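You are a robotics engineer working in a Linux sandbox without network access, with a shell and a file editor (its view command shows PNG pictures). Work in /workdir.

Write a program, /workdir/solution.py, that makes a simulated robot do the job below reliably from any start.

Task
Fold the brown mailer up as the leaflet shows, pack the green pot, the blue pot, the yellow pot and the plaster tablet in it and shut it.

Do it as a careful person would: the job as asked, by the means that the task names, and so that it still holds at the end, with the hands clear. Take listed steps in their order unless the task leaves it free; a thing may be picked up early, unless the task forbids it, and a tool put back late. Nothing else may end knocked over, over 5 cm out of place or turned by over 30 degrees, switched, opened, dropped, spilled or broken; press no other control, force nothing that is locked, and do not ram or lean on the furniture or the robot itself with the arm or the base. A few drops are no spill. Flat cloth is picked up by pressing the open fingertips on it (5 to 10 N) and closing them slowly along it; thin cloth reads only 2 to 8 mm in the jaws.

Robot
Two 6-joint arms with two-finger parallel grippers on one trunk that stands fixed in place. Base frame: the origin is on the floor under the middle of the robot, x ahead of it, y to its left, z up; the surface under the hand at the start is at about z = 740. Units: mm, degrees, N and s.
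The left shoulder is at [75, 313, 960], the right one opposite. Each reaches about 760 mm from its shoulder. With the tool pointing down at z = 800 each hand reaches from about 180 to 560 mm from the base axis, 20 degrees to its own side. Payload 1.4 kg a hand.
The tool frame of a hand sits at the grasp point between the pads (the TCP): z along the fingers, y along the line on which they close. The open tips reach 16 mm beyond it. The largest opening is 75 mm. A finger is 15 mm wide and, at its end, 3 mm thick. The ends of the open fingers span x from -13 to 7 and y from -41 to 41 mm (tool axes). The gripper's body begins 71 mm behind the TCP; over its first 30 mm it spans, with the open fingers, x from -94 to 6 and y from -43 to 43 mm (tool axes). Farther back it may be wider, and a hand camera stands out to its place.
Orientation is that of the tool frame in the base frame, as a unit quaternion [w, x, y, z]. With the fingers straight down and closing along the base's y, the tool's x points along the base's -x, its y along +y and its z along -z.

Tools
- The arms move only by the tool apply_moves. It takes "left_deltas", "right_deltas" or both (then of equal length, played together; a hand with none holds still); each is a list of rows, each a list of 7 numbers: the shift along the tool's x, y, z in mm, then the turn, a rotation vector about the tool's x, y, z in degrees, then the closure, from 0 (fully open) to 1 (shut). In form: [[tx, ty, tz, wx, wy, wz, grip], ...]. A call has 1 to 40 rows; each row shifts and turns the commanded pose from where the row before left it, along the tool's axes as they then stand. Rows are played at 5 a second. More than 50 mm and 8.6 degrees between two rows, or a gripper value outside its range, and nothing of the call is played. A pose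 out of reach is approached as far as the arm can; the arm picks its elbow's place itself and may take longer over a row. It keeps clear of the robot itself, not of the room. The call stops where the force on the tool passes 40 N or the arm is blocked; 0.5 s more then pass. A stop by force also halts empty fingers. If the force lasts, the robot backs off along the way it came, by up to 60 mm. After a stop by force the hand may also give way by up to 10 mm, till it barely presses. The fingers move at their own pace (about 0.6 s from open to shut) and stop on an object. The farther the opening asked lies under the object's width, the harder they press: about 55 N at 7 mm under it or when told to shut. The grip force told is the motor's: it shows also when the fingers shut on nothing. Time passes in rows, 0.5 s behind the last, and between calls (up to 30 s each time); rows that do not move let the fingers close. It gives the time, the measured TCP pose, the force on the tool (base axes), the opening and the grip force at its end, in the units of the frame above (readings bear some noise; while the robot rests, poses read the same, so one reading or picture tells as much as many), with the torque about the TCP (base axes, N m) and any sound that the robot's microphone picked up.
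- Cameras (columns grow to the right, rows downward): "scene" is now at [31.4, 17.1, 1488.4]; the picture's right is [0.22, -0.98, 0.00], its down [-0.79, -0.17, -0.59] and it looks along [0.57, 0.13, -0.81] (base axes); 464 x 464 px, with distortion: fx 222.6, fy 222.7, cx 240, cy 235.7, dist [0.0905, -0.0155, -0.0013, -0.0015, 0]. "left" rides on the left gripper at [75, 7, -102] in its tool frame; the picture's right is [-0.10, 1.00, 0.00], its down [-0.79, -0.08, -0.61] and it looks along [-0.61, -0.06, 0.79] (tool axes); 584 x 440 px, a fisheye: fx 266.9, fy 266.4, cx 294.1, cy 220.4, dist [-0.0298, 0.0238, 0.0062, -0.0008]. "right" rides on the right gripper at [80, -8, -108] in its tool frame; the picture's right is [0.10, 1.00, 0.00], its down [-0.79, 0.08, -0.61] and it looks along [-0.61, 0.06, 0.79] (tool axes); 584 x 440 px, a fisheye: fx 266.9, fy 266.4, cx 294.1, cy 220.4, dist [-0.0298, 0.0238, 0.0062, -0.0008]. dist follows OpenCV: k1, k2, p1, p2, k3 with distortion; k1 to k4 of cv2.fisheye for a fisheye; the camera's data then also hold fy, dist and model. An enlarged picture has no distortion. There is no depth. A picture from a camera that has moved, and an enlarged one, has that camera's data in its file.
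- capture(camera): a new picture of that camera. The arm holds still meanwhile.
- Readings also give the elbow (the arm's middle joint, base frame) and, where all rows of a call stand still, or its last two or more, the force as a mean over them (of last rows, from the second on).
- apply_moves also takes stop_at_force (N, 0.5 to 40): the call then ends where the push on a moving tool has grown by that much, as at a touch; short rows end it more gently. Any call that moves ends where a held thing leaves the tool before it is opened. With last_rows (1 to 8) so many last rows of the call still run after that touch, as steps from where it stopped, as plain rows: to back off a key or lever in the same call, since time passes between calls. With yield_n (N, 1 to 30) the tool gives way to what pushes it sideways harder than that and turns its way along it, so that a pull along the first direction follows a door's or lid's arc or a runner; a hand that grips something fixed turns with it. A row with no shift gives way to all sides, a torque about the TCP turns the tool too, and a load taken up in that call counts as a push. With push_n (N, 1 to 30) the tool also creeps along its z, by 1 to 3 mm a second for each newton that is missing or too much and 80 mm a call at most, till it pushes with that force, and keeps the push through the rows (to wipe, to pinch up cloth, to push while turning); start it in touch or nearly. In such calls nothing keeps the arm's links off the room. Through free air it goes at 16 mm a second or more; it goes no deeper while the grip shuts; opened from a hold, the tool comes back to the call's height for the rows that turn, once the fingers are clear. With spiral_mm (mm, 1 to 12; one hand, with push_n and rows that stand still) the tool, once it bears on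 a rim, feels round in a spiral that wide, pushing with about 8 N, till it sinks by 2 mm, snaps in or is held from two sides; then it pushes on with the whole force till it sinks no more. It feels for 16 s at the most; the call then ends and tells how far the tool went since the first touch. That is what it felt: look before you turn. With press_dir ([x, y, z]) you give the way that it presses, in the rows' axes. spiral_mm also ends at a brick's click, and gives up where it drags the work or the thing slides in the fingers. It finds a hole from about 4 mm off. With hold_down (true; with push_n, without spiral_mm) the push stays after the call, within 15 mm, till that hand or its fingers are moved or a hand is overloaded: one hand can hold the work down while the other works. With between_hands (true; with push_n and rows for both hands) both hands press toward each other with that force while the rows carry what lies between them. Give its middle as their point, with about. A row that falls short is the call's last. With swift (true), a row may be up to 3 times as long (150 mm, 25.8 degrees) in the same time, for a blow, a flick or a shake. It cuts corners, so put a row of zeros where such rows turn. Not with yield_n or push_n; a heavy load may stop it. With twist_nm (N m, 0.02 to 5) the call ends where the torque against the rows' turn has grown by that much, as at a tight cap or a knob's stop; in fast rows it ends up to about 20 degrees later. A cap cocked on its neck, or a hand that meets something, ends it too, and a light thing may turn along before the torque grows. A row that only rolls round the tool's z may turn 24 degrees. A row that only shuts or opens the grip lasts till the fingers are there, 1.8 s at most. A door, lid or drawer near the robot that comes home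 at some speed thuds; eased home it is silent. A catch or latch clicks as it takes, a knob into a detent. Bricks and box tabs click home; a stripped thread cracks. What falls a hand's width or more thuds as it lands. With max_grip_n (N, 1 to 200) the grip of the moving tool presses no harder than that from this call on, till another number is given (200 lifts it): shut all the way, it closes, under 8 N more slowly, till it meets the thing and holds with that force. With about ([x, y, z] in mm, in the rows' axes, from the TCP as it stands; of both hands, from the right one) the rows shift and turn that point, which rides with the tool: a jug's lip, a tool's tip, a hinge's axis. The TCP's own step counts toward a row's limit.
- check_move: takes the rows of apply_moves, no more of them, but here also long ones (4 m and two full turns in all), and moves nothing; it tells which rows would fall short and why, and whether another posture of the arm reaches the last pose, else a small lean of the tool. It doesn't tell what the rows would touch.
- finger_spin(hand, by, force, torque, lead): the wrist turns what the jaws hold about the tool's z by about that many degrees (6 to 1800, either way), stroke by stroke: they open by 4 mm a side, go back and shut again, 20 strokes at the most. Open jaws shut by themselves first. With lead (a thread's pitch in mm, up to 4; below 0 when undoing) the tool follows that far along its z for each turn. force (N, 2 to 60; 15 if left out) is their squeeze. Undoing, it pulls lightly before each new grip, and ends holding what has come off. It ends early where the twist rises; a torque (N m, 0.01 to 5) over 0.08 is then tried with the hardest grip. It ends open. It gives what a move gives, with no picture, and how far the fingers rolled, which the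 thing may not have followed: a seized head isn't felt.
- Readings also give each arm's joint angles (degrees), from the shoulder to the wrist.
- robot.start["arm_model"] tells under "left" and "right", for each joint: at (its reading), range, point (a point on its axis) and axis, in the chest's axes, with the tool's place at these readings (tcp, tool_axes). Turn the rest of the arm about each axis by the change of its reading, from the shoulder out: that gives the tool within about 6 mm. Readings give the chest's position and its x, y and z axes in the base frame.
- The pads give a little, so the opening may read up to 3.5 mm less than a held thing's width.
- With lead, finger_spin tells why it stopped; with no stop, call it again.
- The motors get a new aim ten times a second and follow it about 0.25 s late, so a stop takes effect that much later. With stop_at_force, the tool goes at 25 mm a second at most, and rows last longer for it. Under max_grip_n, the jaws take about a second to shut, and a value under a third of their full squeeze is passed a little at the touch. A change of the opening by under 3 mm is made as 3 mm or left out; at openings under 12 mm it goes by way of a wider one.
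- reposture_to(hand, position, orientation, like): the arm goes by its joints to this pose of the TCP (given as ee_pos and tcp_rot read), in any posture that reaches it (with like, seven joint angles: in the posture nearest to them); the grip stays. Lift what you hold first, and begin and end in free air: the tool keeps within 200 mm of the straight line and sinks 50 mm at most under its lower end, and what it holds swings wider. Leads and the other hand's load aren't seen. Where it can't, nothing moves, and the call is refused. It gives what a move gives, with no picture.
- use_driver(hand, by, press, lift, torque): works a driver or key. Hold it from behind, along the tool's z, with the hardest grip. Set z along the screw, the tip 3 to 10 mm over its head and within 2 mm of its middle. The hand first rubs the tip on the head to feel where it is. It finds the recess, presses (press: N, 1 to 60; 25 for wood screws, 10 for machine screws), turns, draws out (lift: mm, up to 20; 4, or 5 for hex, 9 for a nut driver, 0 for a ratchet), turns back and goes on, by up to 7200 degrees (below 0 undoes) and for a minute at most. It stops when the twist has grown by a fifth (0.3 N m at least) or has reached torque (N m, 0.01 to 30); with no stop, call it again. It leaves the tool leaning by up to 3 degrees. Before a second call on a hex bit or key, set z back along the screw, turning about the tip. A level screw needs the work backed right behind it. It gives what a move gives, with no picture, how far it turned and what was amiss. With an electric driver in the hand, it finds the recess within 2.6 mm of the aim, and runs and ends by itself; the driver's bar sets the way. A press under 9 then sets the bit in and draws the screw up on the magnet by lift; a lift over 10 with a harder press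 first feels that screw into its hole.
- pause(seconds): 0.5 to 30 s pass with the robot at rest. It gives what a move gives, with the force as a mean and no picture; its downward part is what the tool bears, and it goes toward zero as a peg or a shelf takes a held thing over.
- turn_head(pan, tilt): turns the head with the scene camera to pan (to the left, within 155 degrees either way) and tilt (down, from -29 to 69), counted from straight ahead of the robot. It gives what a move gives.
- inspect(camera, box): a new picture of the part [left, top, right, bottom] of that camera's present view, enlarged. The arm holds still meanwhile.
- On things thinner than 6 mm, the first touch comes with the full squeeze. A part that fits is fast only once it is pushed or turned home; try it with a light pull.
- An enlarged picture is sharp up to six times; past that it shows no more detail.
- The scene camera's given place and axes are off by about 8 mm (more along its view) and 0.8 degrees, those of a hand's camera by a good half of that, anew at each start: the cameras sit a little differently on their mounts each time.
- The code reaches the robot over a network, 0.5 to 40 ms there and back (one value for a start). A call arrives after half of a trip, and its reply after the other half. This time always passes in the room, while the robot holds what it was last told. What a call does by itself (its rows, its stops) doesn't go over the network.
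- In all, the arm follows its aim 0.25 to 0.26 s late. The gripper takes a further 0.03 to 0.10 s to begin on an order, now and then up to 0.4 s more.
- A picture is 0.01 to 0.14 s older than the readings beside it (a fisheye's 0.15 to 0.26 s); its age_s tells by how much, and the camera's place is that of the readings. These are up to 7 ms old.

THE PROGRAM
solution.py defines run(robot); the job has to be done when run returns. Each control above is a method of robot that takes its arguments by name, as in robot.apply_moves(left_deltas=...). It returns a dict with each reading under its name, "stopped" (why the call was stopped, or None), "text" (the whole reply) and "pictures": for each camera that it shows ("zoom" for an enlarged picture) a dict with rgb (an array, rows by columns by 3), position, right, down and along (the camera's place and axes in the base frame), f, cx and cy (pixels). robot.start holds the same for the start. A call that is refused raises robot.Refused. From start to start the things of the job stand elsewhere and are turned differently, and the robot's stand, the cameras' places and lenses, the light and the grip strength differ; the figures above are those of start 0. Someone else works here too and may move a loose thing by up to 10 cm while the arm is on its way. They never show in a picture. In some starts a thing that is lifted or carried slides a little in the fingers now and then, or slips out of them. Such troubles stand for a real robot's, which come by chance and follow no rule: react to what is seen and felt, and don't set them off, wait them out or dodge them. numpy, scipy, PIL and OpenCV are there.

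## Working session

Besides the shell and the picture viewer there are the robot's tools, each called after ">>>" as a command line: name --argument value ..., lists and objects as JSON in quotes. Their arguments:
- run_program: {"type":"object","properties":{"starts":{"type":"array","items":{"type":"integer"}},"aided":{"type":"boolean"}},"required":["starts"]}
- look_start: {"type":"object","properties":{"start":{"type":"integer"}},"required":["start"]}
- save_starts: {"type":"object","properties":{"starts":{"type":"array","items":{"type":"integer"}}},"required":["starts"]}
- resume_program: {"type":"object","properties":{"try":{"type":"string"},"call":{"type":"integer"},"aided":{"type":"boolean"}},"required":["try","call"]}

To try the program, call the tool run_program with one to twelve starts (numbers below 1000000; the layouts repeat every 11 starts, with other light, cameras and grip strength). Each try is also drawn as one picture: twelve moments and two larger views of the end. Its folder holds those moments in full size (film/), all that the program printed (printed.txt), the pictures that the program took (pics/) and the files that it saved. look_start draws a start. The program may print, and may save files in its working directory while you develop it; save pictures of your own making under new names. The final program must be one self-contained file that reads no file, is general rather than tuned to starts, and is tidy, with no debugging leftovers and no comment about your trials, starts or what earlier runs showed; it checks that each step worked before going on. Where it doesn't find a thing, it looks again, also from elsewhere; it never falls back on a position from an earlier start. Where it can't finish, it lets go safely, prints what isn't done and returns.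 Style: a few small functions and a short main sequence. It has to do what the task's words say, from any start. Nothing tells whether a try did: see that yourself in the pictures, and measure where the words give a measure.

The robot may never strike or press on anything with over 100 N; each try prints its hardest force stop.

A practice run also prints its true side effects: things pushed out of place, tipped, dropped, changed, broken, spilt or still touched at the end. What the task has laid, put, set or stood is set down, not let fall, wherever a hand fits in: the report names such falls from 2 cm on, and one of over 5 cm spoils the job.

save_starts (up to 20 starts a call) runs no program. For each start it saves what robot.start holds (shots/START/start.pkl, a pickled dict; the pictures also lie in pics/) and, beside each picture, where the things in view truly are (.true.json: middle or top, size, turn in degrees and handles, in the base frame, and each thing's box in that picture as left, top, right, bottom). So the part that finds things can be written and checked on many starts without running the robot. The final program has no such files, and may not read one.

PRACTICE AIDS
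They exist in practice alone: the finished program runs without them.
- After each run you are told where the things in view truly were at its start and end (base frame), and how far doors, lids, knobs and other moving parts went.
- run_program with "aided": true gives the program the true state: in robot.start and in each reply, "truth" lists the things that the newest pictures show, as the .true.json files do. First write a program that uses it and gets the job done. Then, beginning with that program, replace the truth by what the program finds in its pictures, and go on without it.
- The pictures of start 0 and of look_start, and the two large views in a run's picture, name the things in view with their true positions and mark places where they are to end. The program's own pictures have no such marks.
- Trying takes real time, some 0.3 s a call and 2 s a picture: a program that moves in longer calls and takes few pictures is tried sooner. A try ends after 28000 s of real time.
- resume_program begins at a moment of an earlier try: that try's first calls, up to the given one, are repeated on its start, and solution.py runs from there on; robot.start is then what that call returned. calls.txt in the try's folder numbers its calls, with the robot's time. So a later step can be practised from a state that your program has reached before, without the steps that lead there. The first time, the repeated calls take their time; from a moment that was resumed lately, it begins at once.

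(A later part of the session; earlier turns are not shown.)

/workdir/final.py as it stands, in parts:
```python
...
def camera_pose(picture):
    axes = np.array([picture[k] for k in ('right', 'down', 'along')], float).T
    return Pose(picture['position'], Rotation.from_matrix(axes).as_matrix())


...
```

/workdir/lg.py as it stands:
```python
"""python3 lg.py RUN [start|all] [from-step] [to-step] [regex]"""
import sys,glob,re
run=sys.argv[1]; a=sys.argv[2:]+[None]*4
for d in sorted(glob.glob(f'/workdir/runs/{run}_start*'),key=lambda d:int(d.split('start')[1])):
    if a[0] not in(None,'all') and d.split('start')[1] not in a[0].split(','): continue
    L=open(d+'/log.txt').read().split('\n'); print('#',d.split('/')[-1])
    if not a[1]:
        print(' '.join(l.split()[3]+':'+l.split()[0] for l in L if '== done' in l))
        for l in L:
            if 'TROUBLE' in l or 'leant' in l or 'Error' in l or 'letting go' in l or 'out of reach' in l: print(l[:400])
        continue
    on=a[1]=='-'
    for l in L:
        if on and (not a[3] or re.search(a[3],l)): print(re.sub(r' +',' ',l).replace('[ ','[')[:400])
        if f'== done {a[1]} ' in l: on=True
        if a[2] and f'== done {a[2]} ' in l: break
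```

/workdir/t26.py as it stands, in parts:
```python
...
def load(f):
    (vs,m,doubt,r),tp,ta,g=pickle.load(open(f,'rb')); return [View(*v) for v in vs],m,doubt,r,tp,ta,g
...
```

View /workdir/runs/106_start97/film.png

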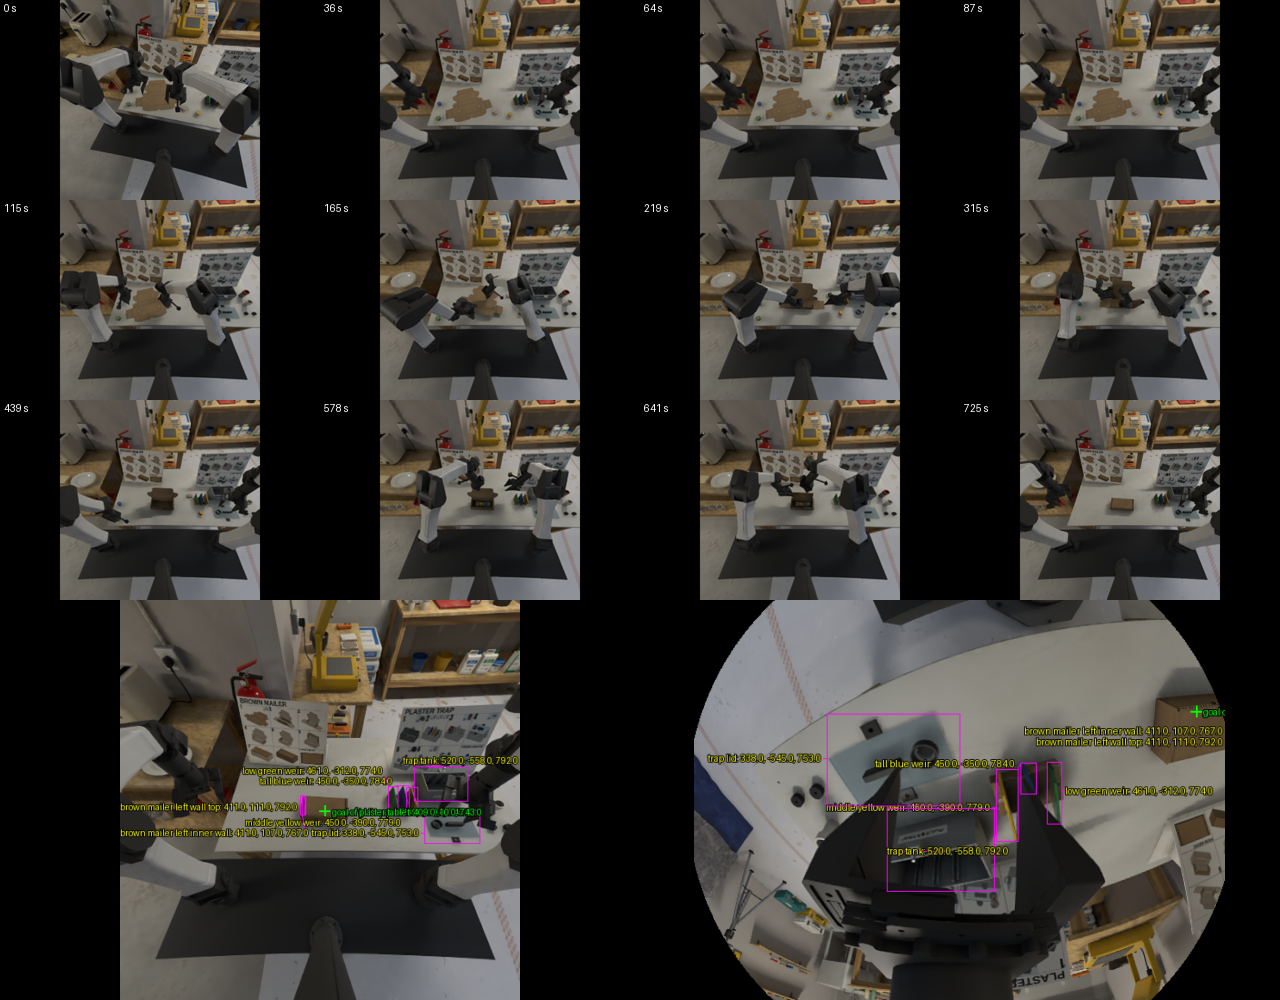

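```bash
cd /workdir; cat src/e_find.py src/g_lay.py
```

```text
from d_arm import *

# ---------------------------------------------------------------- finding things

POT = np.array([heading(a) * 18 + z * Z for a in range(0, 360, 20) for z in (19, 28)])
TABLET = 'plaster tablet'
BLOCK = np.array([(a * 24, b * 16, z) for a in (-1, 1) for b in (-1, 1) for z in (0, 20)], float)
Kind = namedtuple('Kind', 'tint hue_range solid yaws width grip')
THINGS = {'green pot': Kind((-.2, .32), 22, POT, [0], 36, 23),
          'blue pot': Kind((-.31, -.33), 22, POT, [0], 36, 23),
          'yellow pot': Kind((.19, .7), 10, POT, [0], 36, 23),
          TABLET: Kind((.15, .07), 19, BLOCK, range(0, 180, 5), 48, 20)}


def grid(middle, span, cell):
    """Level points round a middle; rows run along y and columns along x."""
    steps = np.arange(-(span // cell), span // cell + 1) * cell
    return middle + np.stack(np.meshgrid(steps, steps, 0), -1)[:, :, 0]


def chart(view, image, points, unknown):
    """What an image shows at the points of a grid."""
    hidden = view.hidden(points[::4, ::4].reshape(-1, 3)).reshape(points[::4, ::4].shape[:2])
    values = sample(image, view.project(points))
    hidden = np.kron(hidden, np.ones((4, 4), bool))[:len(points), :len(points)]
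    return np.where(hidden | np.isnan(values), unknown, values).astype(np.float32)


def match(view, likeness, solids, middle, span, cell, yaws):
    """The place and turn on the table, within a span of a middle, at which solids best cover the likeness; and how well."""
    top, eye, best = max(s[:, 2].max() for s in solids) * .8, view.pose.p, (-1, None)
    middle = vec(*middle[:2], TABLE + top)
    shadows = [[on_table(*middle[:2], yaw)(s) - eye for s in solids] for yaw in yaws]
    shadows = [[(eye + s * (middle[2] - eye[2]) / s[:, 2:] - middle)[:, :2] / cell for s in each] for each in shadows]
    ring = int(np.ceil(max(7, 2.5 * cell) / cell))
    half = int(max(np.abs(s).max() for each in shadows for s in each)) + ring + 1
    points = grid(middle, span + half * cell, cell)
    seen = chart(view, likeness.astype(np.float32), points, .4)
    for yaw, each in zip(yaws, shadows):
        shape = np.zeros((2 * half + 1,) * 2, np.uint8)
        for s in each:
            cv2.fillConvexPoly(shape, cv2.convexHull(np.int32((s + half) * 16)), 1, shift=4)
        rim = cv2.dilate(shape, cv2.getStructuringElement(cv2.MORPH_ELLIPSE, (2 * ring + 1,) * 2)) - shape
        scores = cv2.matchTemplate(seen, np.float32(shape / shape.sum() - rim / rim.sum()), cv2.TM_CCORR)
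        _, score, _, (i, j) = cv2.minMaxLoc(scores)
        if score > best[0]:
            best = score, on_table(*points[j + half, i + half, :2], yaw)
    return best


def find_thing(view, name, middle, span, shade=0):
    """How well a pot or the tablet matches near a place, and its pose there."""
    kind, light = THINGS[name], view.light + shade
    ratio = view.tint.astype(np.float32).view(np.complex64)[..., 0] / complex(*kind.tint)
    likeness = (np.abs(np.angle(ratio, deg=True)) < kind.hue_range) & (np.abs(ratio) > .5) & (np.abs(ratio) < 2.6) & (light > -1.3)
    likeness = likeness * np.clip((light + 1.5) / .8, 0, 1)
    pose = match(view, likeness, [kind.solid], middle, span, 2.5, kind.yaws[::3])[1]
    return match(view, likeness, [kind.solid], pose.p, 9, .75, kind.yaws)


def find_mailer(view, mailer, middle, span, yaws):
    likeness = np.where(np.isnan(view.brown), .4, (view.brown > .55) & (view.tint @ unit(CARD_TINT) < .7))
    return Mailer(match(view, likeness, mailer.solids(), middle, span, 5, yaws)[1], mailer.angles)


Table = namedtuple('Table', 'front left points room')


def first_edge(inner, outer, places):
    """Going outwards along the rows, the first place at which the colour clearly changes all along a line, which may run a little askew."""
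    change, strengths = inner[:, :-3] - outer[:, 3:], []
    rows, columns = np.indices((len(change) // 6 * 6, change.shape[1]))
    for skew in np.linspace(-.07, .07, 15):
        lines = change[rows, np.clip(columns + np.int32(np.round(skew * (rows - len(rows) / 2))), 0, columns.max())]
        steps = np.minimum(np.abs(lines.reshape(-1, 6, *lines.shape[1:]).mean(1)).sum(2), .2)
        strengths.append(np.nansum(steps, 0) / (np.isfinite(steps).sum(0) + 4))
    strength = np.max(strengths, 0)
    first = np.argmax(strength > .72 * strength.max())
    return places[first + 1 + np.argmax(strength[first:first + 12])]


def find_table(view, blank):
    """The table's front and left edge, and for points on it the distance to the nearest thing or edge."""
    points = grid(vec(450, 0, TABLE), 550, 2.5)
    panels = blank.pose([outline.mean(0) for outline in OUTLINES])
    xs, ys, x, y = points[0, :, 0], points[:, 0, 1], panels[:, 0].min() + 40, panels[:, 1].max() - 40
    light, a, b = (chart(view, m, points, np.nan) for m in (view.light, *np.moveaxis(view.tint, -1, 0).copy()))
    card, plain = np.zeros(light.shape, np.uint8), np.hypot(a, b) < .11
    for outline in OUTLINES:
        cv2.fillPoly(card, [np.int32((blank.pose(outline) - points[0, 0])[:, :2] / 2.5)], 1)
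    colour = np.where(cv2.dilate(card, np.ones((9, 9)))[..., None], np.nan, np.dstack([light, a + b]))
    top = np.where((plain & (light > -.45))[..., None], colour, np.nan)
    across, nearer = (ys > -250) & (ys < 350), np.flatnonzero((xs < x) & (xs > 200))[::-1]
    front = first_edge(top[across][:, nearer], colour[across][:, nearer], xs[nearer])
    along, farther = (xs > front + 15) & (xs < front + 350), ys > y
    left = first_edge(*(m[farther][:, along].swapaxes(0, 1) for m in (top, colour)), ys[farther]) + 5
    free = cv2.blur(np.float32(plain & (light > -.8)), (3, 3)) > .5
    free &= (xs > front) & (xs < front + 350) & (ys < left)[:, None]
    return Table(front, left, points, cv2.distanceTransform(np.uint8(free), cv2.DIST_L2, 5) * 2.5)
from f_move import *

# ---------------------------------------------------------------- getting ready

SURVEY = [(19, 11, 113, 31, 83, -107), (62, 32, 97, 37, 130, -74), (12, 40, 83, 66, 47, 12), (6, 24, 107, 36, 43, 76), (39, 54, 48, 78, 88, 105)]
SQUARE = -90                      # the mailer's turn when its front faces the robot
FLAT = SQUARE - 15                # while its front edge is lifted
ASKEW = SQUARE + 58               # and while its back wall is creased
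NOOKS = np.array([[(-150, -54, 0), (-.7, -.7, 0)], [(150, 54, 0), (.7, .7, 0)],      # in the blank's outline: place, way out
                  [(93, 194, 0), (.8, .6, 0)], [(1, -92, 0), (0, -1.3, 0)]])
NOOK_PAIRS = [NOOKS[[*pair]] * (s, 1, 1) for pair in ((0, 1), (0, 2), (3, 2)) for s in (1, -1)]


def sight_blank(rig, camera, view, blank):
    """A sighting of the flat blank by a camera whose errors are not yet known, if it is a good one."""
    best = []
    for start in (blank, find_mailer(view, blank, blank.pose.p, 120, yaw_of(blank.pose) + np.arange(-30, 31, 5))):
        model, info = fit([view], start, np.r_[20, 20, 20, 4, 4, 4, [.01] * len(HINGES)], (32, 26, 20, 14, 9, 6, 4, 3, 3))
        best.append((*support([view], model), model, info))
    found, due, model, info = max(best, key=lambda b: b[0])
    at = view.pose if camera == 'scene' else rig.hands[camera].seen_from
    return [sighting(camera, at, view, model, info)] if found > max(60, .7 * due) else []


def find_blank(rig):
    view = rig.from_head()
    rig.mailer = find_mailer(view, Mailer(Pose()), vec(470, 30, 0), 260, range(0, 360, 5))
    return sight_blank(rig, 'scene', rig.from_head(grid(rig.mailer.pose(MIDDLE), 260, 260).reshape(-1, 3)), rig.mailer)


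def survey(rig):
    """Looks at the flat blank from many sides, to learn where cameras and fingers truly are."""
    rig.note(rig.robot.turn_head(pan=0, tilt=60))
    for hand in rig.hands.values():
        hand.home()
    sightings = find_blank(rig)
    require(sightings, 'the flat mailer is not to be seen')
    for h, hand in rig.hands.items():
        seen = []
        for q in SURVEY:
            hand.go(*hand.swing(vec(q), OPEN), step=48)
            view = rig.from_hand(hand)
            seen += sight_blank(rig, h, view, rig.mailer)
            fingers, info = fit([view], Fingers(view.pose @ hand.mount.inv(), OPEN), vec(15, 15, 15, 1.5, 1.5, 1.5), (12, 9, 6, 4, 3, 2, 1.5, 1.5))
            if support([view], fingers, 1)[0] > 42:
                sightings.append(sighting(h, hand.seen_from, view, fingers, info))
        hand.home()
        require(len(seen) > 2, 'the hand\'s camera does not show the mailer')
        sightings += seen
    before = rig.mailer.pose
    sightings += find_blank(rig)
    require(np.linalg.norm(rig.mailer.pose.p - before.p) < 12, 'the mailer was moved')
    place, rig.head, _ = calibrate(rig.hands, before, sightings)
    rig.mailer = Mailer(place)
    for hand in rig.hands.values():
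        hand.goal = hand.joints()
    rig.table = find_table(rig.from_head(), rig.mailer)


def search(rig, names):
    """Where things are: as the head sees them, with the hands out of the way, or else as a hand sees them from above."""
    found = {}

    def scan(view, middle):
        for name in names:
            seen = find_thing(view, name, middle, 250)
            found[name] = max(found.get(name, seen), seen, key=lambda s: s[0])
        return min(score for score, _ in found.values()) > .56

    for hand in rig.hands.values():
        if not (rig.holder and rig.holder.hand is hand):
            hand.home()
    middles = [vec(rig.table.front + 190, y, TABLE) for y in (rig.table.left - 210, rig.table.left - 580)]
    good = [scan(rig.from_head(grid(middle, 230, 230).reshape(-1, 3)), middle) for middle in middles][-1]
    for hand in rig.hands.values():
        for y in (-330, -120):
            if not good and not rig.holder:
                hand.travel(hand.upright(vec(400, y * SIGN[hand.h], TABLE + 260), 10, OPEN))
                good = scan(rig.from_hand(hand), vec(480, y * SIGN[hand.h], 0))
                hand.home()
    for name, (score, _) in found.items():
        require(score > .45, f'the {name} is not to be seen')
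    return {name: pose for name, (_, pose) in found.items()}


Grasp = namedtuple('Grasp', 'hand lean twist')
Load = namedtuple('Load', 'hand held way')      # a thing in a hand, and the (place, bearing of the jaws) it has come by


def grasp_aim(grasp, name, thing, height):
    """The aim that has the pads at the middle of a thing; without a twist, the tablet is taken by its ends."""
    aim = grasp.hand.upright(thing.p, grasp.lean, OPEN)
    Q = turn(0, 0, wrap(grasp.twist + (name == TABLET) * (yaw_of(thing) - bearing(aim.pose.Q[:, 1])), 180)) @ aim.pose.Q
    return aim._replace(pose=Pose(thing.p + (height + THINGS[name].grip) * Z - Q @ (-3, 0, 4), Q))


def choose_grasp(rig, name, thing):
    hand = min(rig.hands.values(), key=lambda hand: np.linalg.norm(thing.p - hand.points[0]))
    for lean, twist in product((19, 25, 12, 31, 37, 43, 49, 55), (0, 90) if name == TABLET else (0, 45, -45, 80, -80)):
        if all(hand.reaches(grasp_aim(Grasp(hand, lean, twist), name, thing, z)) for z in (0, 60, 120)):
            return Grasp(hand, lean, twist)
    raise Trouble(f'the {name} is out of reach')


def easy(grasp):
    return grasp.lean < 28


def pick(rig, name, thing):
    """Takes a thing up; gives the hand and the thing's pose in it."""
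    grasp, height = choose_grasp(rig, name, thing), 120
    hand = grasp.hand
    hand.travel(grasp_aim(grasp, name, thing, height))
    for _ in range(6):
        before, (score, thing) = thing, find_thing(rig.from_hand(hand), name, thing.p, 130)
        require(score > .45, f'the {name} is not where it was')
        stayed = np.linalg.norm(thing.p - before.p) < (9 if height < 120 else 25)
        if stayed and height < 120:
            break
        height, grasp = 45 if stayed else 120, grasp if stayed else choose_grasp(rig, name, thing)
        require(grasp.hand is hand, f'the {name} was moved')
        hand.go(grasp_aim(grasp, name, thing, height), step=35)
    hand.go(*(grasp_aim(grasp, name, thing, z) for z in (40, 18, 0)), step=12)
    hand.go(hand.aim._replace(width=0), max_grip_n=30)
    if abs(hand.width() - (32 if grasp.twist == 90 else THINGS[name].width)) > 10:
        hand.let_go(OPEN, 0, 110 * Z)
        raise Trouble(f'the {name} is not in the hand')
    held = hand.pose().inv() @ thing
    held.p[1] -= (held.p + held.Q[:, 2] * 18)[1]
    rig.load = Load(hand, held, [(thing.p, bearing(hand.aim.pose.Q[:, 1]))])
    return hand, held


def carrying(hand, held, p, yaw):
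    """The aim that has a held thing upright with its foot at p and the jaws' line at a bearing."""
    Q = turn(0, 0, yaw - bearing(held.Q[1])) @ held.Q.T
    return Aim(Pose(p - Q @ held.p, Q), 0, vec(1, 0, 16), NONE)


def carry(hand, held, place, yaw, height=40):
    """Lifts a held thing and brings it over a place, turning the jaws' line to a bearing."""
    foot, start = (hand.aim.pose @ held).p * (1, 1, 0) + place * Z, bearing(hand.aim.pose.Q[:, 1])
    hand.go(*(carrying(hand, held, foot + (place - foot) * t + height * Z, start + wrap(yaw - start) * t) for t in np.linspace(0, 1, 5)), step=30)
    require(hand.width() > 20, 'a thing slipped out')


def set_down(rig, hand, held, place, yaw):
    hand.go(*(carrying(hand, held, place + z * Z, yaw) for z in (40, 12, 5, -1)), step=7)
    rig.load = None
    hand.let_go(hand.width() + 22, 0, 90 * Z)


def park(rig, name, thing, place):
    hand, held = pick(rig, name, thing)
    yaw = bearing(hand.upright(place, 0, 0).pose.Q[:, 1])
    carry(hand, held, place, yaw)
    set_down(rig, hand, held, place, yaw)


def work_places(rig):
    """Where the flat blank is to lie, where the tray is folded, and where it is packed and shut."""
    front, y = rig.table.front, np.clip(rig.table.left - 370, -45, 25)
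    far = max(0, front - 282)
    return [on_table(400 + far, max(y, 0) + 15 + far / 5, FLAT), *(on_table(max(x, front + gap), y, SQUARE) for x, gap in ((400, 52), (408, 55)))]


def between(a, b, t):
    """The blank part of the way from one place to another, turning about its middle."""
    yaw = yaw_of(a) + wrap(yaw_of(b) - yaw_of(a)) * t
    return on_table(*(a(MIDDLE) * (1 - t) + b(MIDDLE) * t - turn(0, 0, yaw) @ MIDDLE)[:2], yaw)


def through(*stops):
    return [stops[0]] + [between(a, b, t) for a, b in zip(stops, stops[1:]) for t in np.linspace(0, 1, 7)[1:]]


def route(rig):
    """The places that the flat blank is slid through. A big turn is made near the table's front, with no panel quite over its edge."""
    here, goal = rig.mailer.pose, work_places(rig)[0]
    spin, stops = wrap(FLAT - yaw_of(here)), [here]
    for yaw in np.linspace(FLAT - spin, FLAT, int(abs(spin) / 30) + 1)[:-1] if abs(spin) > 45 else ():
        near = min(max(P @ turn(0, 0, yaw + d)[0] for P in outline - MIDDLE) for outline in OUTLINES for d in (-15, 0, 15))
        stops.append(on_table(*((max(395, rig.table.front + 15 - near), goal.p[1], 0) - turn(0, 0, yaw) @ MIDDLE)[:2], yaw))
    return through(*stops, goal)


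def room_needed(rig):
    """For the points of the table: how far each is from where the mailer and the hands will sweep."""
    flat, work, _ = work_places(rig)
    shapes = [place(s) for place in route(rig) + through(flat, on_table(*work.p[:2], ASKEW), work) for s in OUTLINES]
    shapes += [work([(-u, -70, 0), (u, -70, 0), (u, v, 0), (-u, v, 0)]) for u, v in ((255, 45), (170, 260))]
    clear = np.ones(rig.table.room.shape, np.uint8)
    for shape in shapes:
        cv2.fillPoly(clear, [np.int32((shape - rig.table.points[0, 0])[:, :2] / 2.5)], 0)
    return cv2.distanceTransform(clear, cv2.DIST_L2, 5) * 2.5


def set_aside(rig, name, things, apart):
    """Moves a thing to the nearest place that is free, in easy reach and apart from the work."""
    points, table = rig.table.points, rig.table
    reach = np.min([np.linalg.norm((points - hand.points[0])[..., :2], axis=2) for hand in rig.hands.values()], 0)
    gaps = {n: np.linalg.norm(points - thing.p, axis=2) for n, thing in things.items()}
    others = np.min([gaps[n] for n in things if n != name] + [0 * reach + 99], 0)
    room = np.where(gaps[name] < 60, np.minimum(table.left - points[..., 1], points[..., 0] - table.front), table.room)
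    lack = sum(np.maximum(0, a) for a in (48 - apart, 35 - room, 78 - others, reach - 470, 335 - points[..., 0]))
    cost = 30 * lack + .3 * gaps[name] - np.minimum(apart, 75) - np.minimum(room, 70) + 9e3 * (points[..., 1] * things[name].p[1] < 0)
    park(rig, name, things[name], points.reshape(-1, 3)[cost.argmin()])


def clear_table(rig):
    """Sets the things that are in the way, or hard to take, to the side."""
    for _ in range(9):
        things = search(rig, THINGS)
        rig.table = find_table(rig.from_head(), rig.mailer)
        apart = room_needed(rig)
        awkward = [name for name, thing in things.items() if not easy(choose_grasp(rig, name, thing))
                   or apart.flat[np.linalg.norm(rig.table.points - thing.p, axis=2).argmin()] < 32]
        if not awkward:
            return
        set_aside(rig, min(awkward, key=lambda name: things[name].p[0]), things, apart)
    raise Trouble('there is no room on the table')


def slide(rig, way):
    """Slides the flat blank along a way, as far as the arms can, between two fingertips set into opposite nooks of its outline."""
    def over(hand, p):
        return hand.upright(p, hand.lean_to_reach(p) + 4, 0)

    def followed(pair):
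        """How far a pair of nooks can be followed, and whether the front one's push turns the blank the right way."""
        helps = np.clip(round(wrap(yaw_of(way[-1]) - yaw_of(way[0])) / 6), -1, 1) * np.sign(min(pair, key=lambda nook: nook[0, 1])[0, 0])
        for i, place in enumerate(way):
            P = place(pair[:, 0])
            skew = abs(wrap(bearing(P[0] - P[1]) - 90))
            if (skew > 60 + 5 * rig.tries or P[:, 0].min() < rig.table.front + 25 - 5 * rig.tries
                    or P[:, 1].max() > rig.table.left - 25 or not all(hand.reaches(over(hand, p)) for hand, p in zip(hands, P))):
                return i, helps
        return len(way), helps, -skew

    def aims(*stops):
        return {hand: [over(hand, place(nook + gap * out + z * Z)) for place, gap, z in stops] for hand, (nook, out) in zip(hands, pair)}

    def lag(hand):
        return np.linalg.norm(hand.lag()[:2])

    def skimming(hand, aim):
        """Just in touch with the table. A tip tends to rise as it nears its shoulder; one that lags has dug in and is eased up."""
        inward = np.subtract(*(np.linalg.norm(pose.p - hand.points[0]) for pose in (hand.pose(), aim.pose)))
        return [shifted(aim, (hand.tip()[2] - 3 - np.clip(inward / 4, 0, 6) + np.clip(.5 * lag(hand) - 7, 0, 12)) * Z)]

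    def follows(place):
        rig.mailer = Mailer(place, rig.mailer.angles)
        rig.look()
        return max(map(lag, hands)) < 45 and (np.abs(rig.mailer.pose.minus(place)) < (40, 40, 9, 9, 9, 16)).all()

    def drag():
        """How far the two tips are behind, apart from what they squeeze the blank by."""
        lags = np.array([hand.lag() * (1, 1, 0) for hand in hands])
        line = unit(hands[0].pose().p - hands[1].pose().p)
        return np.clip(lags - np.outer((1, -1), line) * ((lags[0] - lags[1]) @ line) / 2, -18, 18)

    hands = list(rig.hands.values())
    pair = max((pair[::k] for pair in NOOK_PAIRS for k in (1, -1)), key=followed)
    first, *way = way[:max(1, followed(pair)[0])]
    require(way, 'the mailer lies out of reach')
    starts = aims((first, 16, 55))
    if any(np.linalg.norm(hand.pose().p - aim.pose.p) > 80 for hand, (aim,) in starts.items()):
        for hand in hands:
            hand.home()
    for hand, (aim,) in starts.items():
        hand.travel(aim)
    rig.move(aims(*[(first, 16, z) for z in (35, 22, 14, 9, 5, 1, -3)]), 25)
    for place in [first, *way[(len(way) - 1) % 2::2]]:
        rig.move({hand: skimming(hand, aim) for hand, (aim,) in aims((place, -5, 0)).items()}, 12)
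        if not follows(place):
            break
    else:
        rig.move({hand: skimming(hand, shifted(aim, behind)) for (hand, (aim,)), behind in zip(aims((place, -5, 0)).items(), drag())}, 12)
    rig.move({hand: [shifted(hand.aim, z * Z - hand.lag()) for z in (5, 14, 55)] for hand in hands}, 25)


def lay_square(rig):
    """Brings the flat blank in front of the robot, with its lid at the far side."""
    for play in range(14, 26):
        rig.look()
        way = route(rig)
        off = way[0].minus(way[-1])
        if max(-play, rig.table.front + 122 - play - way[-1].p[0]) < off[0] < play and -play < off[1] < play + 16 and abs(off[5]) < .43 * play:
            return
        slide(rig, way)
    raise Trouble('the mailer does not slide')
```

```bash
cd /workdir; python3 lg.py 106 97 - walls | cut -c1-150 | head -70; python3 lg.py 106 98 green blue | cut -c1-170 | head -40
```

```text
# 106_start97
2@3 . survey 35 l [-290 400 940] off [2 0 -2] w75.0 F 3 
3@7 . survey 35 r [290 -400 940] off [1 -2 1] w75.0 F 4 
6@12 . survey 41 l [18 106 162] off [1 0 -2] w75.0 F 4 
8@15 . survey 41 l [-136 -20 153] off [2 -2 0] w75.0 F 2 
10@23 . survey 41 l [-36 -7 148] off [0 0 -1] w75.0 F 3 
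12@27 . survey 41 l [-47 33 181] off [0 -1 -2] w75.0 F 8 
14@30 . survey 41 l [-191 -10 128] off [-1 0 -1] w75.0 F 4 
16@36 . survey 47 l [278 -14 200] off [-2 1 0] w75.0 F 6 
17@40 . survey 41 r [329 12 161] off [-1 -2 -1] w75.0 F 3 
19@44 . survey 41 r [134 -20 153] off [-1 -2 -1] w75.0 F 7 
21@51 . survey 41 r [226 -57 147] off [1 0 0] w75.0 F 3 
23@55 . survey 41 r [237 -18 181] off [0 0 -2] w75.0 F 8 
25@58 . survey 41 r [91 17 128] off [-1 -1 0] w75.0 F 3 
27@64 . survey 47 r [495 -221 200] off [0 1 -1] w75.0 F 5 
29@64 cal 22 44 [-10.1 13.8 1.9] [2.7 13.2 -3.4] (array([-2.7, -0.1, 0.5, 3.5, 0.1, -2.2]), array([-0.7, 1.1, 4.3])) (array([2.2, -0.1, -0. , -1.4, -0
31@66 == done survey 23:09:52
35@71 . pick 113 r [330 -165 130] off [1 0 0] w75.0 F 5 
37@72 . pick 122 r [332 -165 55] off [0 -1 -1] w75.0 F 4 
39@74 . pick 123 r [335 -166 10] off [-1 -4 -2] w75.0 F 4 
40@77 . pick 124 r [335 -166 10] off [0 -5 -4] w34.7 F 1 
41@80 . carry 143 r [430 -182 47] off [0 0 -2] w34.7 F 6 
42@82 . set_down 148 r [430 -182 6] off [0 -2 1] w34.7 F 6 
43@85 . set_down 150 r [430 -184 96] off [1 -1 0] w56.6 F 3 
44@87 . search 72 r [490 -246 200] off [-1 -1 -1] w74.5 F 4 
48@91 . pick 113 r [220 -104 127] off [-1 -3 -3] w74.5 F 2 
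50@93 . pick 122 r [221 -104 52] off [0 0 -2] w74.5 F 2 
52@95 . pick 123 r [222 -104 7] off [1 -1 -1] w74.5 F 4 
53@97 . pick 124 r [222 -104 7] off [3 -2 -3] w47.4 F 1 
54@99 . carry 143 r [414 24 44] off [0 -3 0] w47.4 F 2 
55@102 . set_down 148 r [414 24 3] off [1 -2 1] w47.4 F 3 
56@104 . set_down 150 r [415 22 94] off [-3 0 -2] w69.2 F 6 
57@107 . search 72 r [490 -246 200] off [0 2 0] w75.0 F 4 
61@109 == done clear 23:10:39
62@109 look raise_walls - q0.97 [364 144 -71] err [-0.1 -0.1 -0. ] 
63@109 look lay_square - q0.97 [364 144 -71] err [-0.2 -0.1 -0. ] 
64@111 . slide 271 l [161 65 55] off [0 -1 0] w0.0 F 3 
65@115 . slide 271 r [161 -65 55] off [-3 -2 -2] w0.0 F 3 
66@117 . slide 272 l [161 65 -3] off [1 -1 3] w0.0 F 8 
66@117 . slide 272 r [161 -65 -3] off [-3 -2 3] w0.0 F 5 
67@118 . slide 274 l [147 51 -5] off [12 13 6] w0.0 F 6 
67@118 . slide 274 r [146 -50 -3] off [8 -16 3] w0.0 F 4 
68@118 look follows - q0.99 [364 144 -71] err [-0. -0.1 0. ] 
69@120 . slide 274 l [98 77 0] off [18 8 1] w0.0 F 8 
69@120 . slide 274 r [170 -80 -6] off [-5 9 7] w0.0 F 6 
70@120 look follows - q0.99 [381 126 -79] err [0.2 -0.6 0.4] 
71@122 . slide 274 l [77 82 1] off [17 13 1] w0.0 F 7 
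71@122 . slide 274 r [180 -91 -8] off [-8 14 9] w0.0 F 6 
72@122 look follows - q0.99 [397 92 -91] err [0.7 0.1 0.1] 
73@124 . slide 274 l [78 88 2] off [12 6 0] w0.0 F 8 
73@124 . slide 274 r [182 -81 -7] off [-6 4 8] w0.0 F 5 
74@124 look follows - q0.99 [406 52 -103] err [0.8 -0.5 0.1] 
75@125 . slide 278 l [122 50 -2] off [17 7 4] w0.0 F 8 
75@125 . slide 278 r [167 -63 -5] off [-10 5 7] w0.0 F 7 
76@126 . slide 279 l [139 58 57] off [2 0 -3] w0.0 F 4 
76@126 . slide 279 r [156 -58 56] off [-1 -2 0] w0.0 F 2 
77@126 look lay_square - q0.98 [401 43 -103] err [0.4 -0.2 0.7] 
78@129 . lift_front 107 r [42 88 70] off [2 1 1] w0.0 F 5 
79@132 . lift_front 108 r [42 88 3] off [3 0 -1] w0.0 F 22 
80@135 . get_under 81 l [42 -116 45] off [0 0 -2] w63.7 F 3 
82@135 look get_under l q0.89 [400 41 -103] err [-0. -2.4 0.7] 
83@137 . get_under 83 l [42 -111 -1] off [1 -2 4] w63.5 F 11 
84@139 . get_under 85 l [42 -100 3] off [2 1 2] w63.9 F 13 
85@147 . get_under 89 l [42 -97 31] off [-1 47 34] w63.7 F 4 
86@148 . get_under 93 l [42 -97 56] off [0 6 2] w63.7 F 4 
87@151 . get_under 81 l [42 -116 45] off [1 -1 -2] w63.7 F 5 
89@151 look get_under l q0.91 [401 41 -104] err [0.1 -2.7 0.2] 
90@154 . get_under 83 l [42 -111 -1] off [0 0 3] w63.5 F 11 
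91@156 . get_under 85 l [42 -100 2] off [1 1 2] w63.9 F 15 
92@163 . get_under 89 l [42 -97 31] off [2 12 5] w63.9 F 3 F4 B13
# 106_start98
388@627 look straighten - q0.98 [409 -40 -91] err [0.3 -0.7 -0.4] F87 B90 Lfe95/90 Lbe98/90 Lout89 Ltop82/79 Lin98 Rfe83? Rbe82? Rout91? Rtop79? Rin104?
390@633 . search 72 l [435 -128 204] off [-3 -1 7] w74.9 F 4 
393@635 . pick 113 l [300 -77 133] off [1 -1 1] w74.9 F 2 
395@636 . pick 122 l [303 -79 58] off [4 -2 0] w74.9 F 4 
397@638 . pick 123 l [304 -80 13] off [5 -3 0] w74.9 F 4 
398@641 . pick 124 l [304 -80 13] off [5 -4 -1] w35.0 F 2 
399@643 . carry 143 l [239 -35 49] off [53 -37 0] w5.4 F 2 
399@643 TROUBLE blue stopped in row 5 (left hand): the held thing left the tool; the commanded pose is now the 
400@643 PRINT ('packing the blue pot: stopped in row 5 (left hand): the held thing left the tool; the commanded pose is now the measured one',)
405@648 . withdraw 178 l [297 -96 165] off [0 0 1] w24.0 F 3 
406@651 . withdraw 179 l [435 -128 204] off [-2 0 -1] w75.0 F 5 
407@651 look measure_anew - q0.95 [409 -40 -91] err [0.2 -1. -0.5] F87? B90? Lfe95? Lbe100? Lout89? Ltop83? Lin99? Rfe82/89 Rbe82/89 Rout91 Rtop78 Rin105/100
408@651 look straighten - q0.95 [408 -40 -91] err [0.2 -0.8 -0.5] F87? B90? Lfe95? Lbe99? Lout89? Ltop83? Lin99? Rfe83/89 Rbe82/89 Rout91 Rtop77 Rin106/100
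412@654 . pick 113 l [288 -77 133] off [-1 -1 0] w75.0 F 2 
414@655 . pick 122 l [291 -77 58] off [-1 -2 -1] w75.0 F 3 
416@657 . pick 123 l [293 -79 13] off [-1 -3 -1] w75.0 F 3 
417@660 . pick 124 l [293 -79 13] off [-1 -3 -2] w34.7 F 3 
418@663 . carry 143 l [237 -35 49] off [0 0 -1] w34.7 F 1 
419@666 . put_in 45 l [-6 -7 93] off [2 -1 -1] w34.7 F 10 
421@666 look put_in l q0.69 [411 -40 -91] err [2.4 -1.2 -0.4] F88 B90 Lfe95? Lbe98? Lout89? Ltop82/79 Lin99 Rfe82? Rbe82? Rout91? Rtop76 Rin105/100
422@667 . put_in 48 l [-6 2 79] off [0 -4 -2] w34.7 F 7 
423@669 . put_in 49 l [-6 5 23] off [0 -2 -1] w34.7 F 1 
424@670 . put_in 50 l [-16 5 22] off [2 1 -1] w34.7 F 9 
425@672 . put_in 51 l [-18 2 11] off [2 -1 5] w34.7 F 6 
426@674 . put_in 53 l [-16 -5 90] off [3 0 -3] w43.5 F 4 
427@676 . put_in 54 l [203 -45 110] off [-2 4 0] w43.5 F 3 
429@677 == done blue 23:24:21
```

```bash
cd /workdir/runs/106_start97; ls | head -80 | tr '\n' ' '; echo; ls pics | head -20 | tr '\n' ' '; ls pics | wc -l; ls film; sed -n 30,36p calls.txt | cut -c1-200
```

```text
calls.txt film film.png log.txt look0062.pkl look0063.pkl look0068.pkl look0070.pkl look0072.pkl look0074.pkl look0077.pkl look0082.pkl look0089.pkl look0103.pkl look0107.pkl look0113.pkl look0116.pkl look0122.pkl look0126.pkl look0134.pkl look0139.pkl look0142.pkl look0145.pkl look0148.pkl look0154.pkl look0157.pkl look0163.pkl look0168.pkl look0178.pkl look0193.pkl look0197.pkl look0209.pkl look0210.pkl look0213.pkl look0216.pkl look0225.pkl look0239.pkl look0248.pkl look0262.pkl look0271.pkl look0285.pkl look0294.pkl look0309.pkl look0318.pkl look0319.pkl look0322.pkl look0325.pkl look0328.pkl look0336.pkl look0338.pkl look0341.pkl look0344.pkl look0347.pkl look0357.pkl look0371.pkl look0380.pkl look0383.pkl look0386.pkl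 look0391.pkl look0394.pkl look0397.pkl look0400.pkl look0403.pkl look0406.pkl look0414.pkl look0423.pkl pics printed.txt solution.py state_blue.pkl state_clear.pkl state_earsL.pkl state_earsR.pkl state_green.pkl state_rollL.pkl state_rollR.pkl state_shut.pkl state_side.pkl state_survey.pkl state_tablet.pkl 
000_left.json 000_left.png 000_right.json 000_right.png 000_scene.json 000_scene.png 005_scene.json 005_scene.png 006_zoom.json 006_zoom.png 009_left.json 009_left.png 011_left.json 011_left.png 014_left.json 014_left.png 016_left.json 016_left.png 019_left.json 019_left.png 312
00_0s.png
01_36s.png
02_64s.png
03_87s.png
04_115s.png
05_165s.png
06_219s.png
07_315s.png
08_439s.png
09_578s.png
10_641s.png
11_725s.png
30 65.2 s capture
31 66.3 s pause
32 66.4 s inspect
33 66.5 s inspect
34 66.6 s capture
35 70.9 s apply_moves
36 71.3 s capture
```

```bash
cd /workdir; cat > t47.py <<'E'
import sys,glob,json,numpy as np,cv2
d=sys.argv[1]; P0=np.array(eval(sys.argv[2]),float); tiles=[]
for f in sorted(glob.glob(d+'/pics/*_scene.json')+glob.glob(d+'/pics/*_zoom.json')):
    c=json.load(open(f)); 
    if np.array(c['position'])[2]<1300: continue
    im=cv2.imread(f[:-4]+'png'); R=np.array([c['right'],c['down'],c['along']])
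    g=np.stack(np.meshgrid(np.arange(100,-100,-1.5),np.arange(100,-100,-1.5)),-1)[...,::-1]
    P=np.concatenate([g+P0[:2],0*g[...,:1]+P0[2]],-1)
    q=(P-c['position'])@R.T
    xy=q[...,:2]/q[...,2:]
    if 'scene' in f:
        k=c.get('dist',[0]*5); r2=(xy**2).sum(-1,keepdims=True); xy=xy*(1+k[0]*r2+k[1]*r2**2)
    uv=np.float32(xy*c['f']+[c['cx'],c['cy']])
    m=uv[67,67]
    if not(0<m[0]<im.shape[1] and 0<m[1]<im.shape[0]): continue
    t=cv2.remap(im,uv[...,0],uv[...,1],cv2.INTER_LINEAR); cv2.putText(t,f.split('/')[-1][:3],(2,12),0,.4,(0,0,255)); cv2.line(t,(0,67),(133,67),(0,0,255),1); tiles.append(t)
n=10
while len(tiles)%n: tiles.append(tiles[0]*0)
cv2.imwrite('m47.png',np.vstack([np.hstack(tiles[i:i+n]) for i in range(0,len(tiles),n)][:7])); print(len(tiles))
E
python3 t47.py runs/106_start97 "(450,-310,790)"
```

```text
20
```

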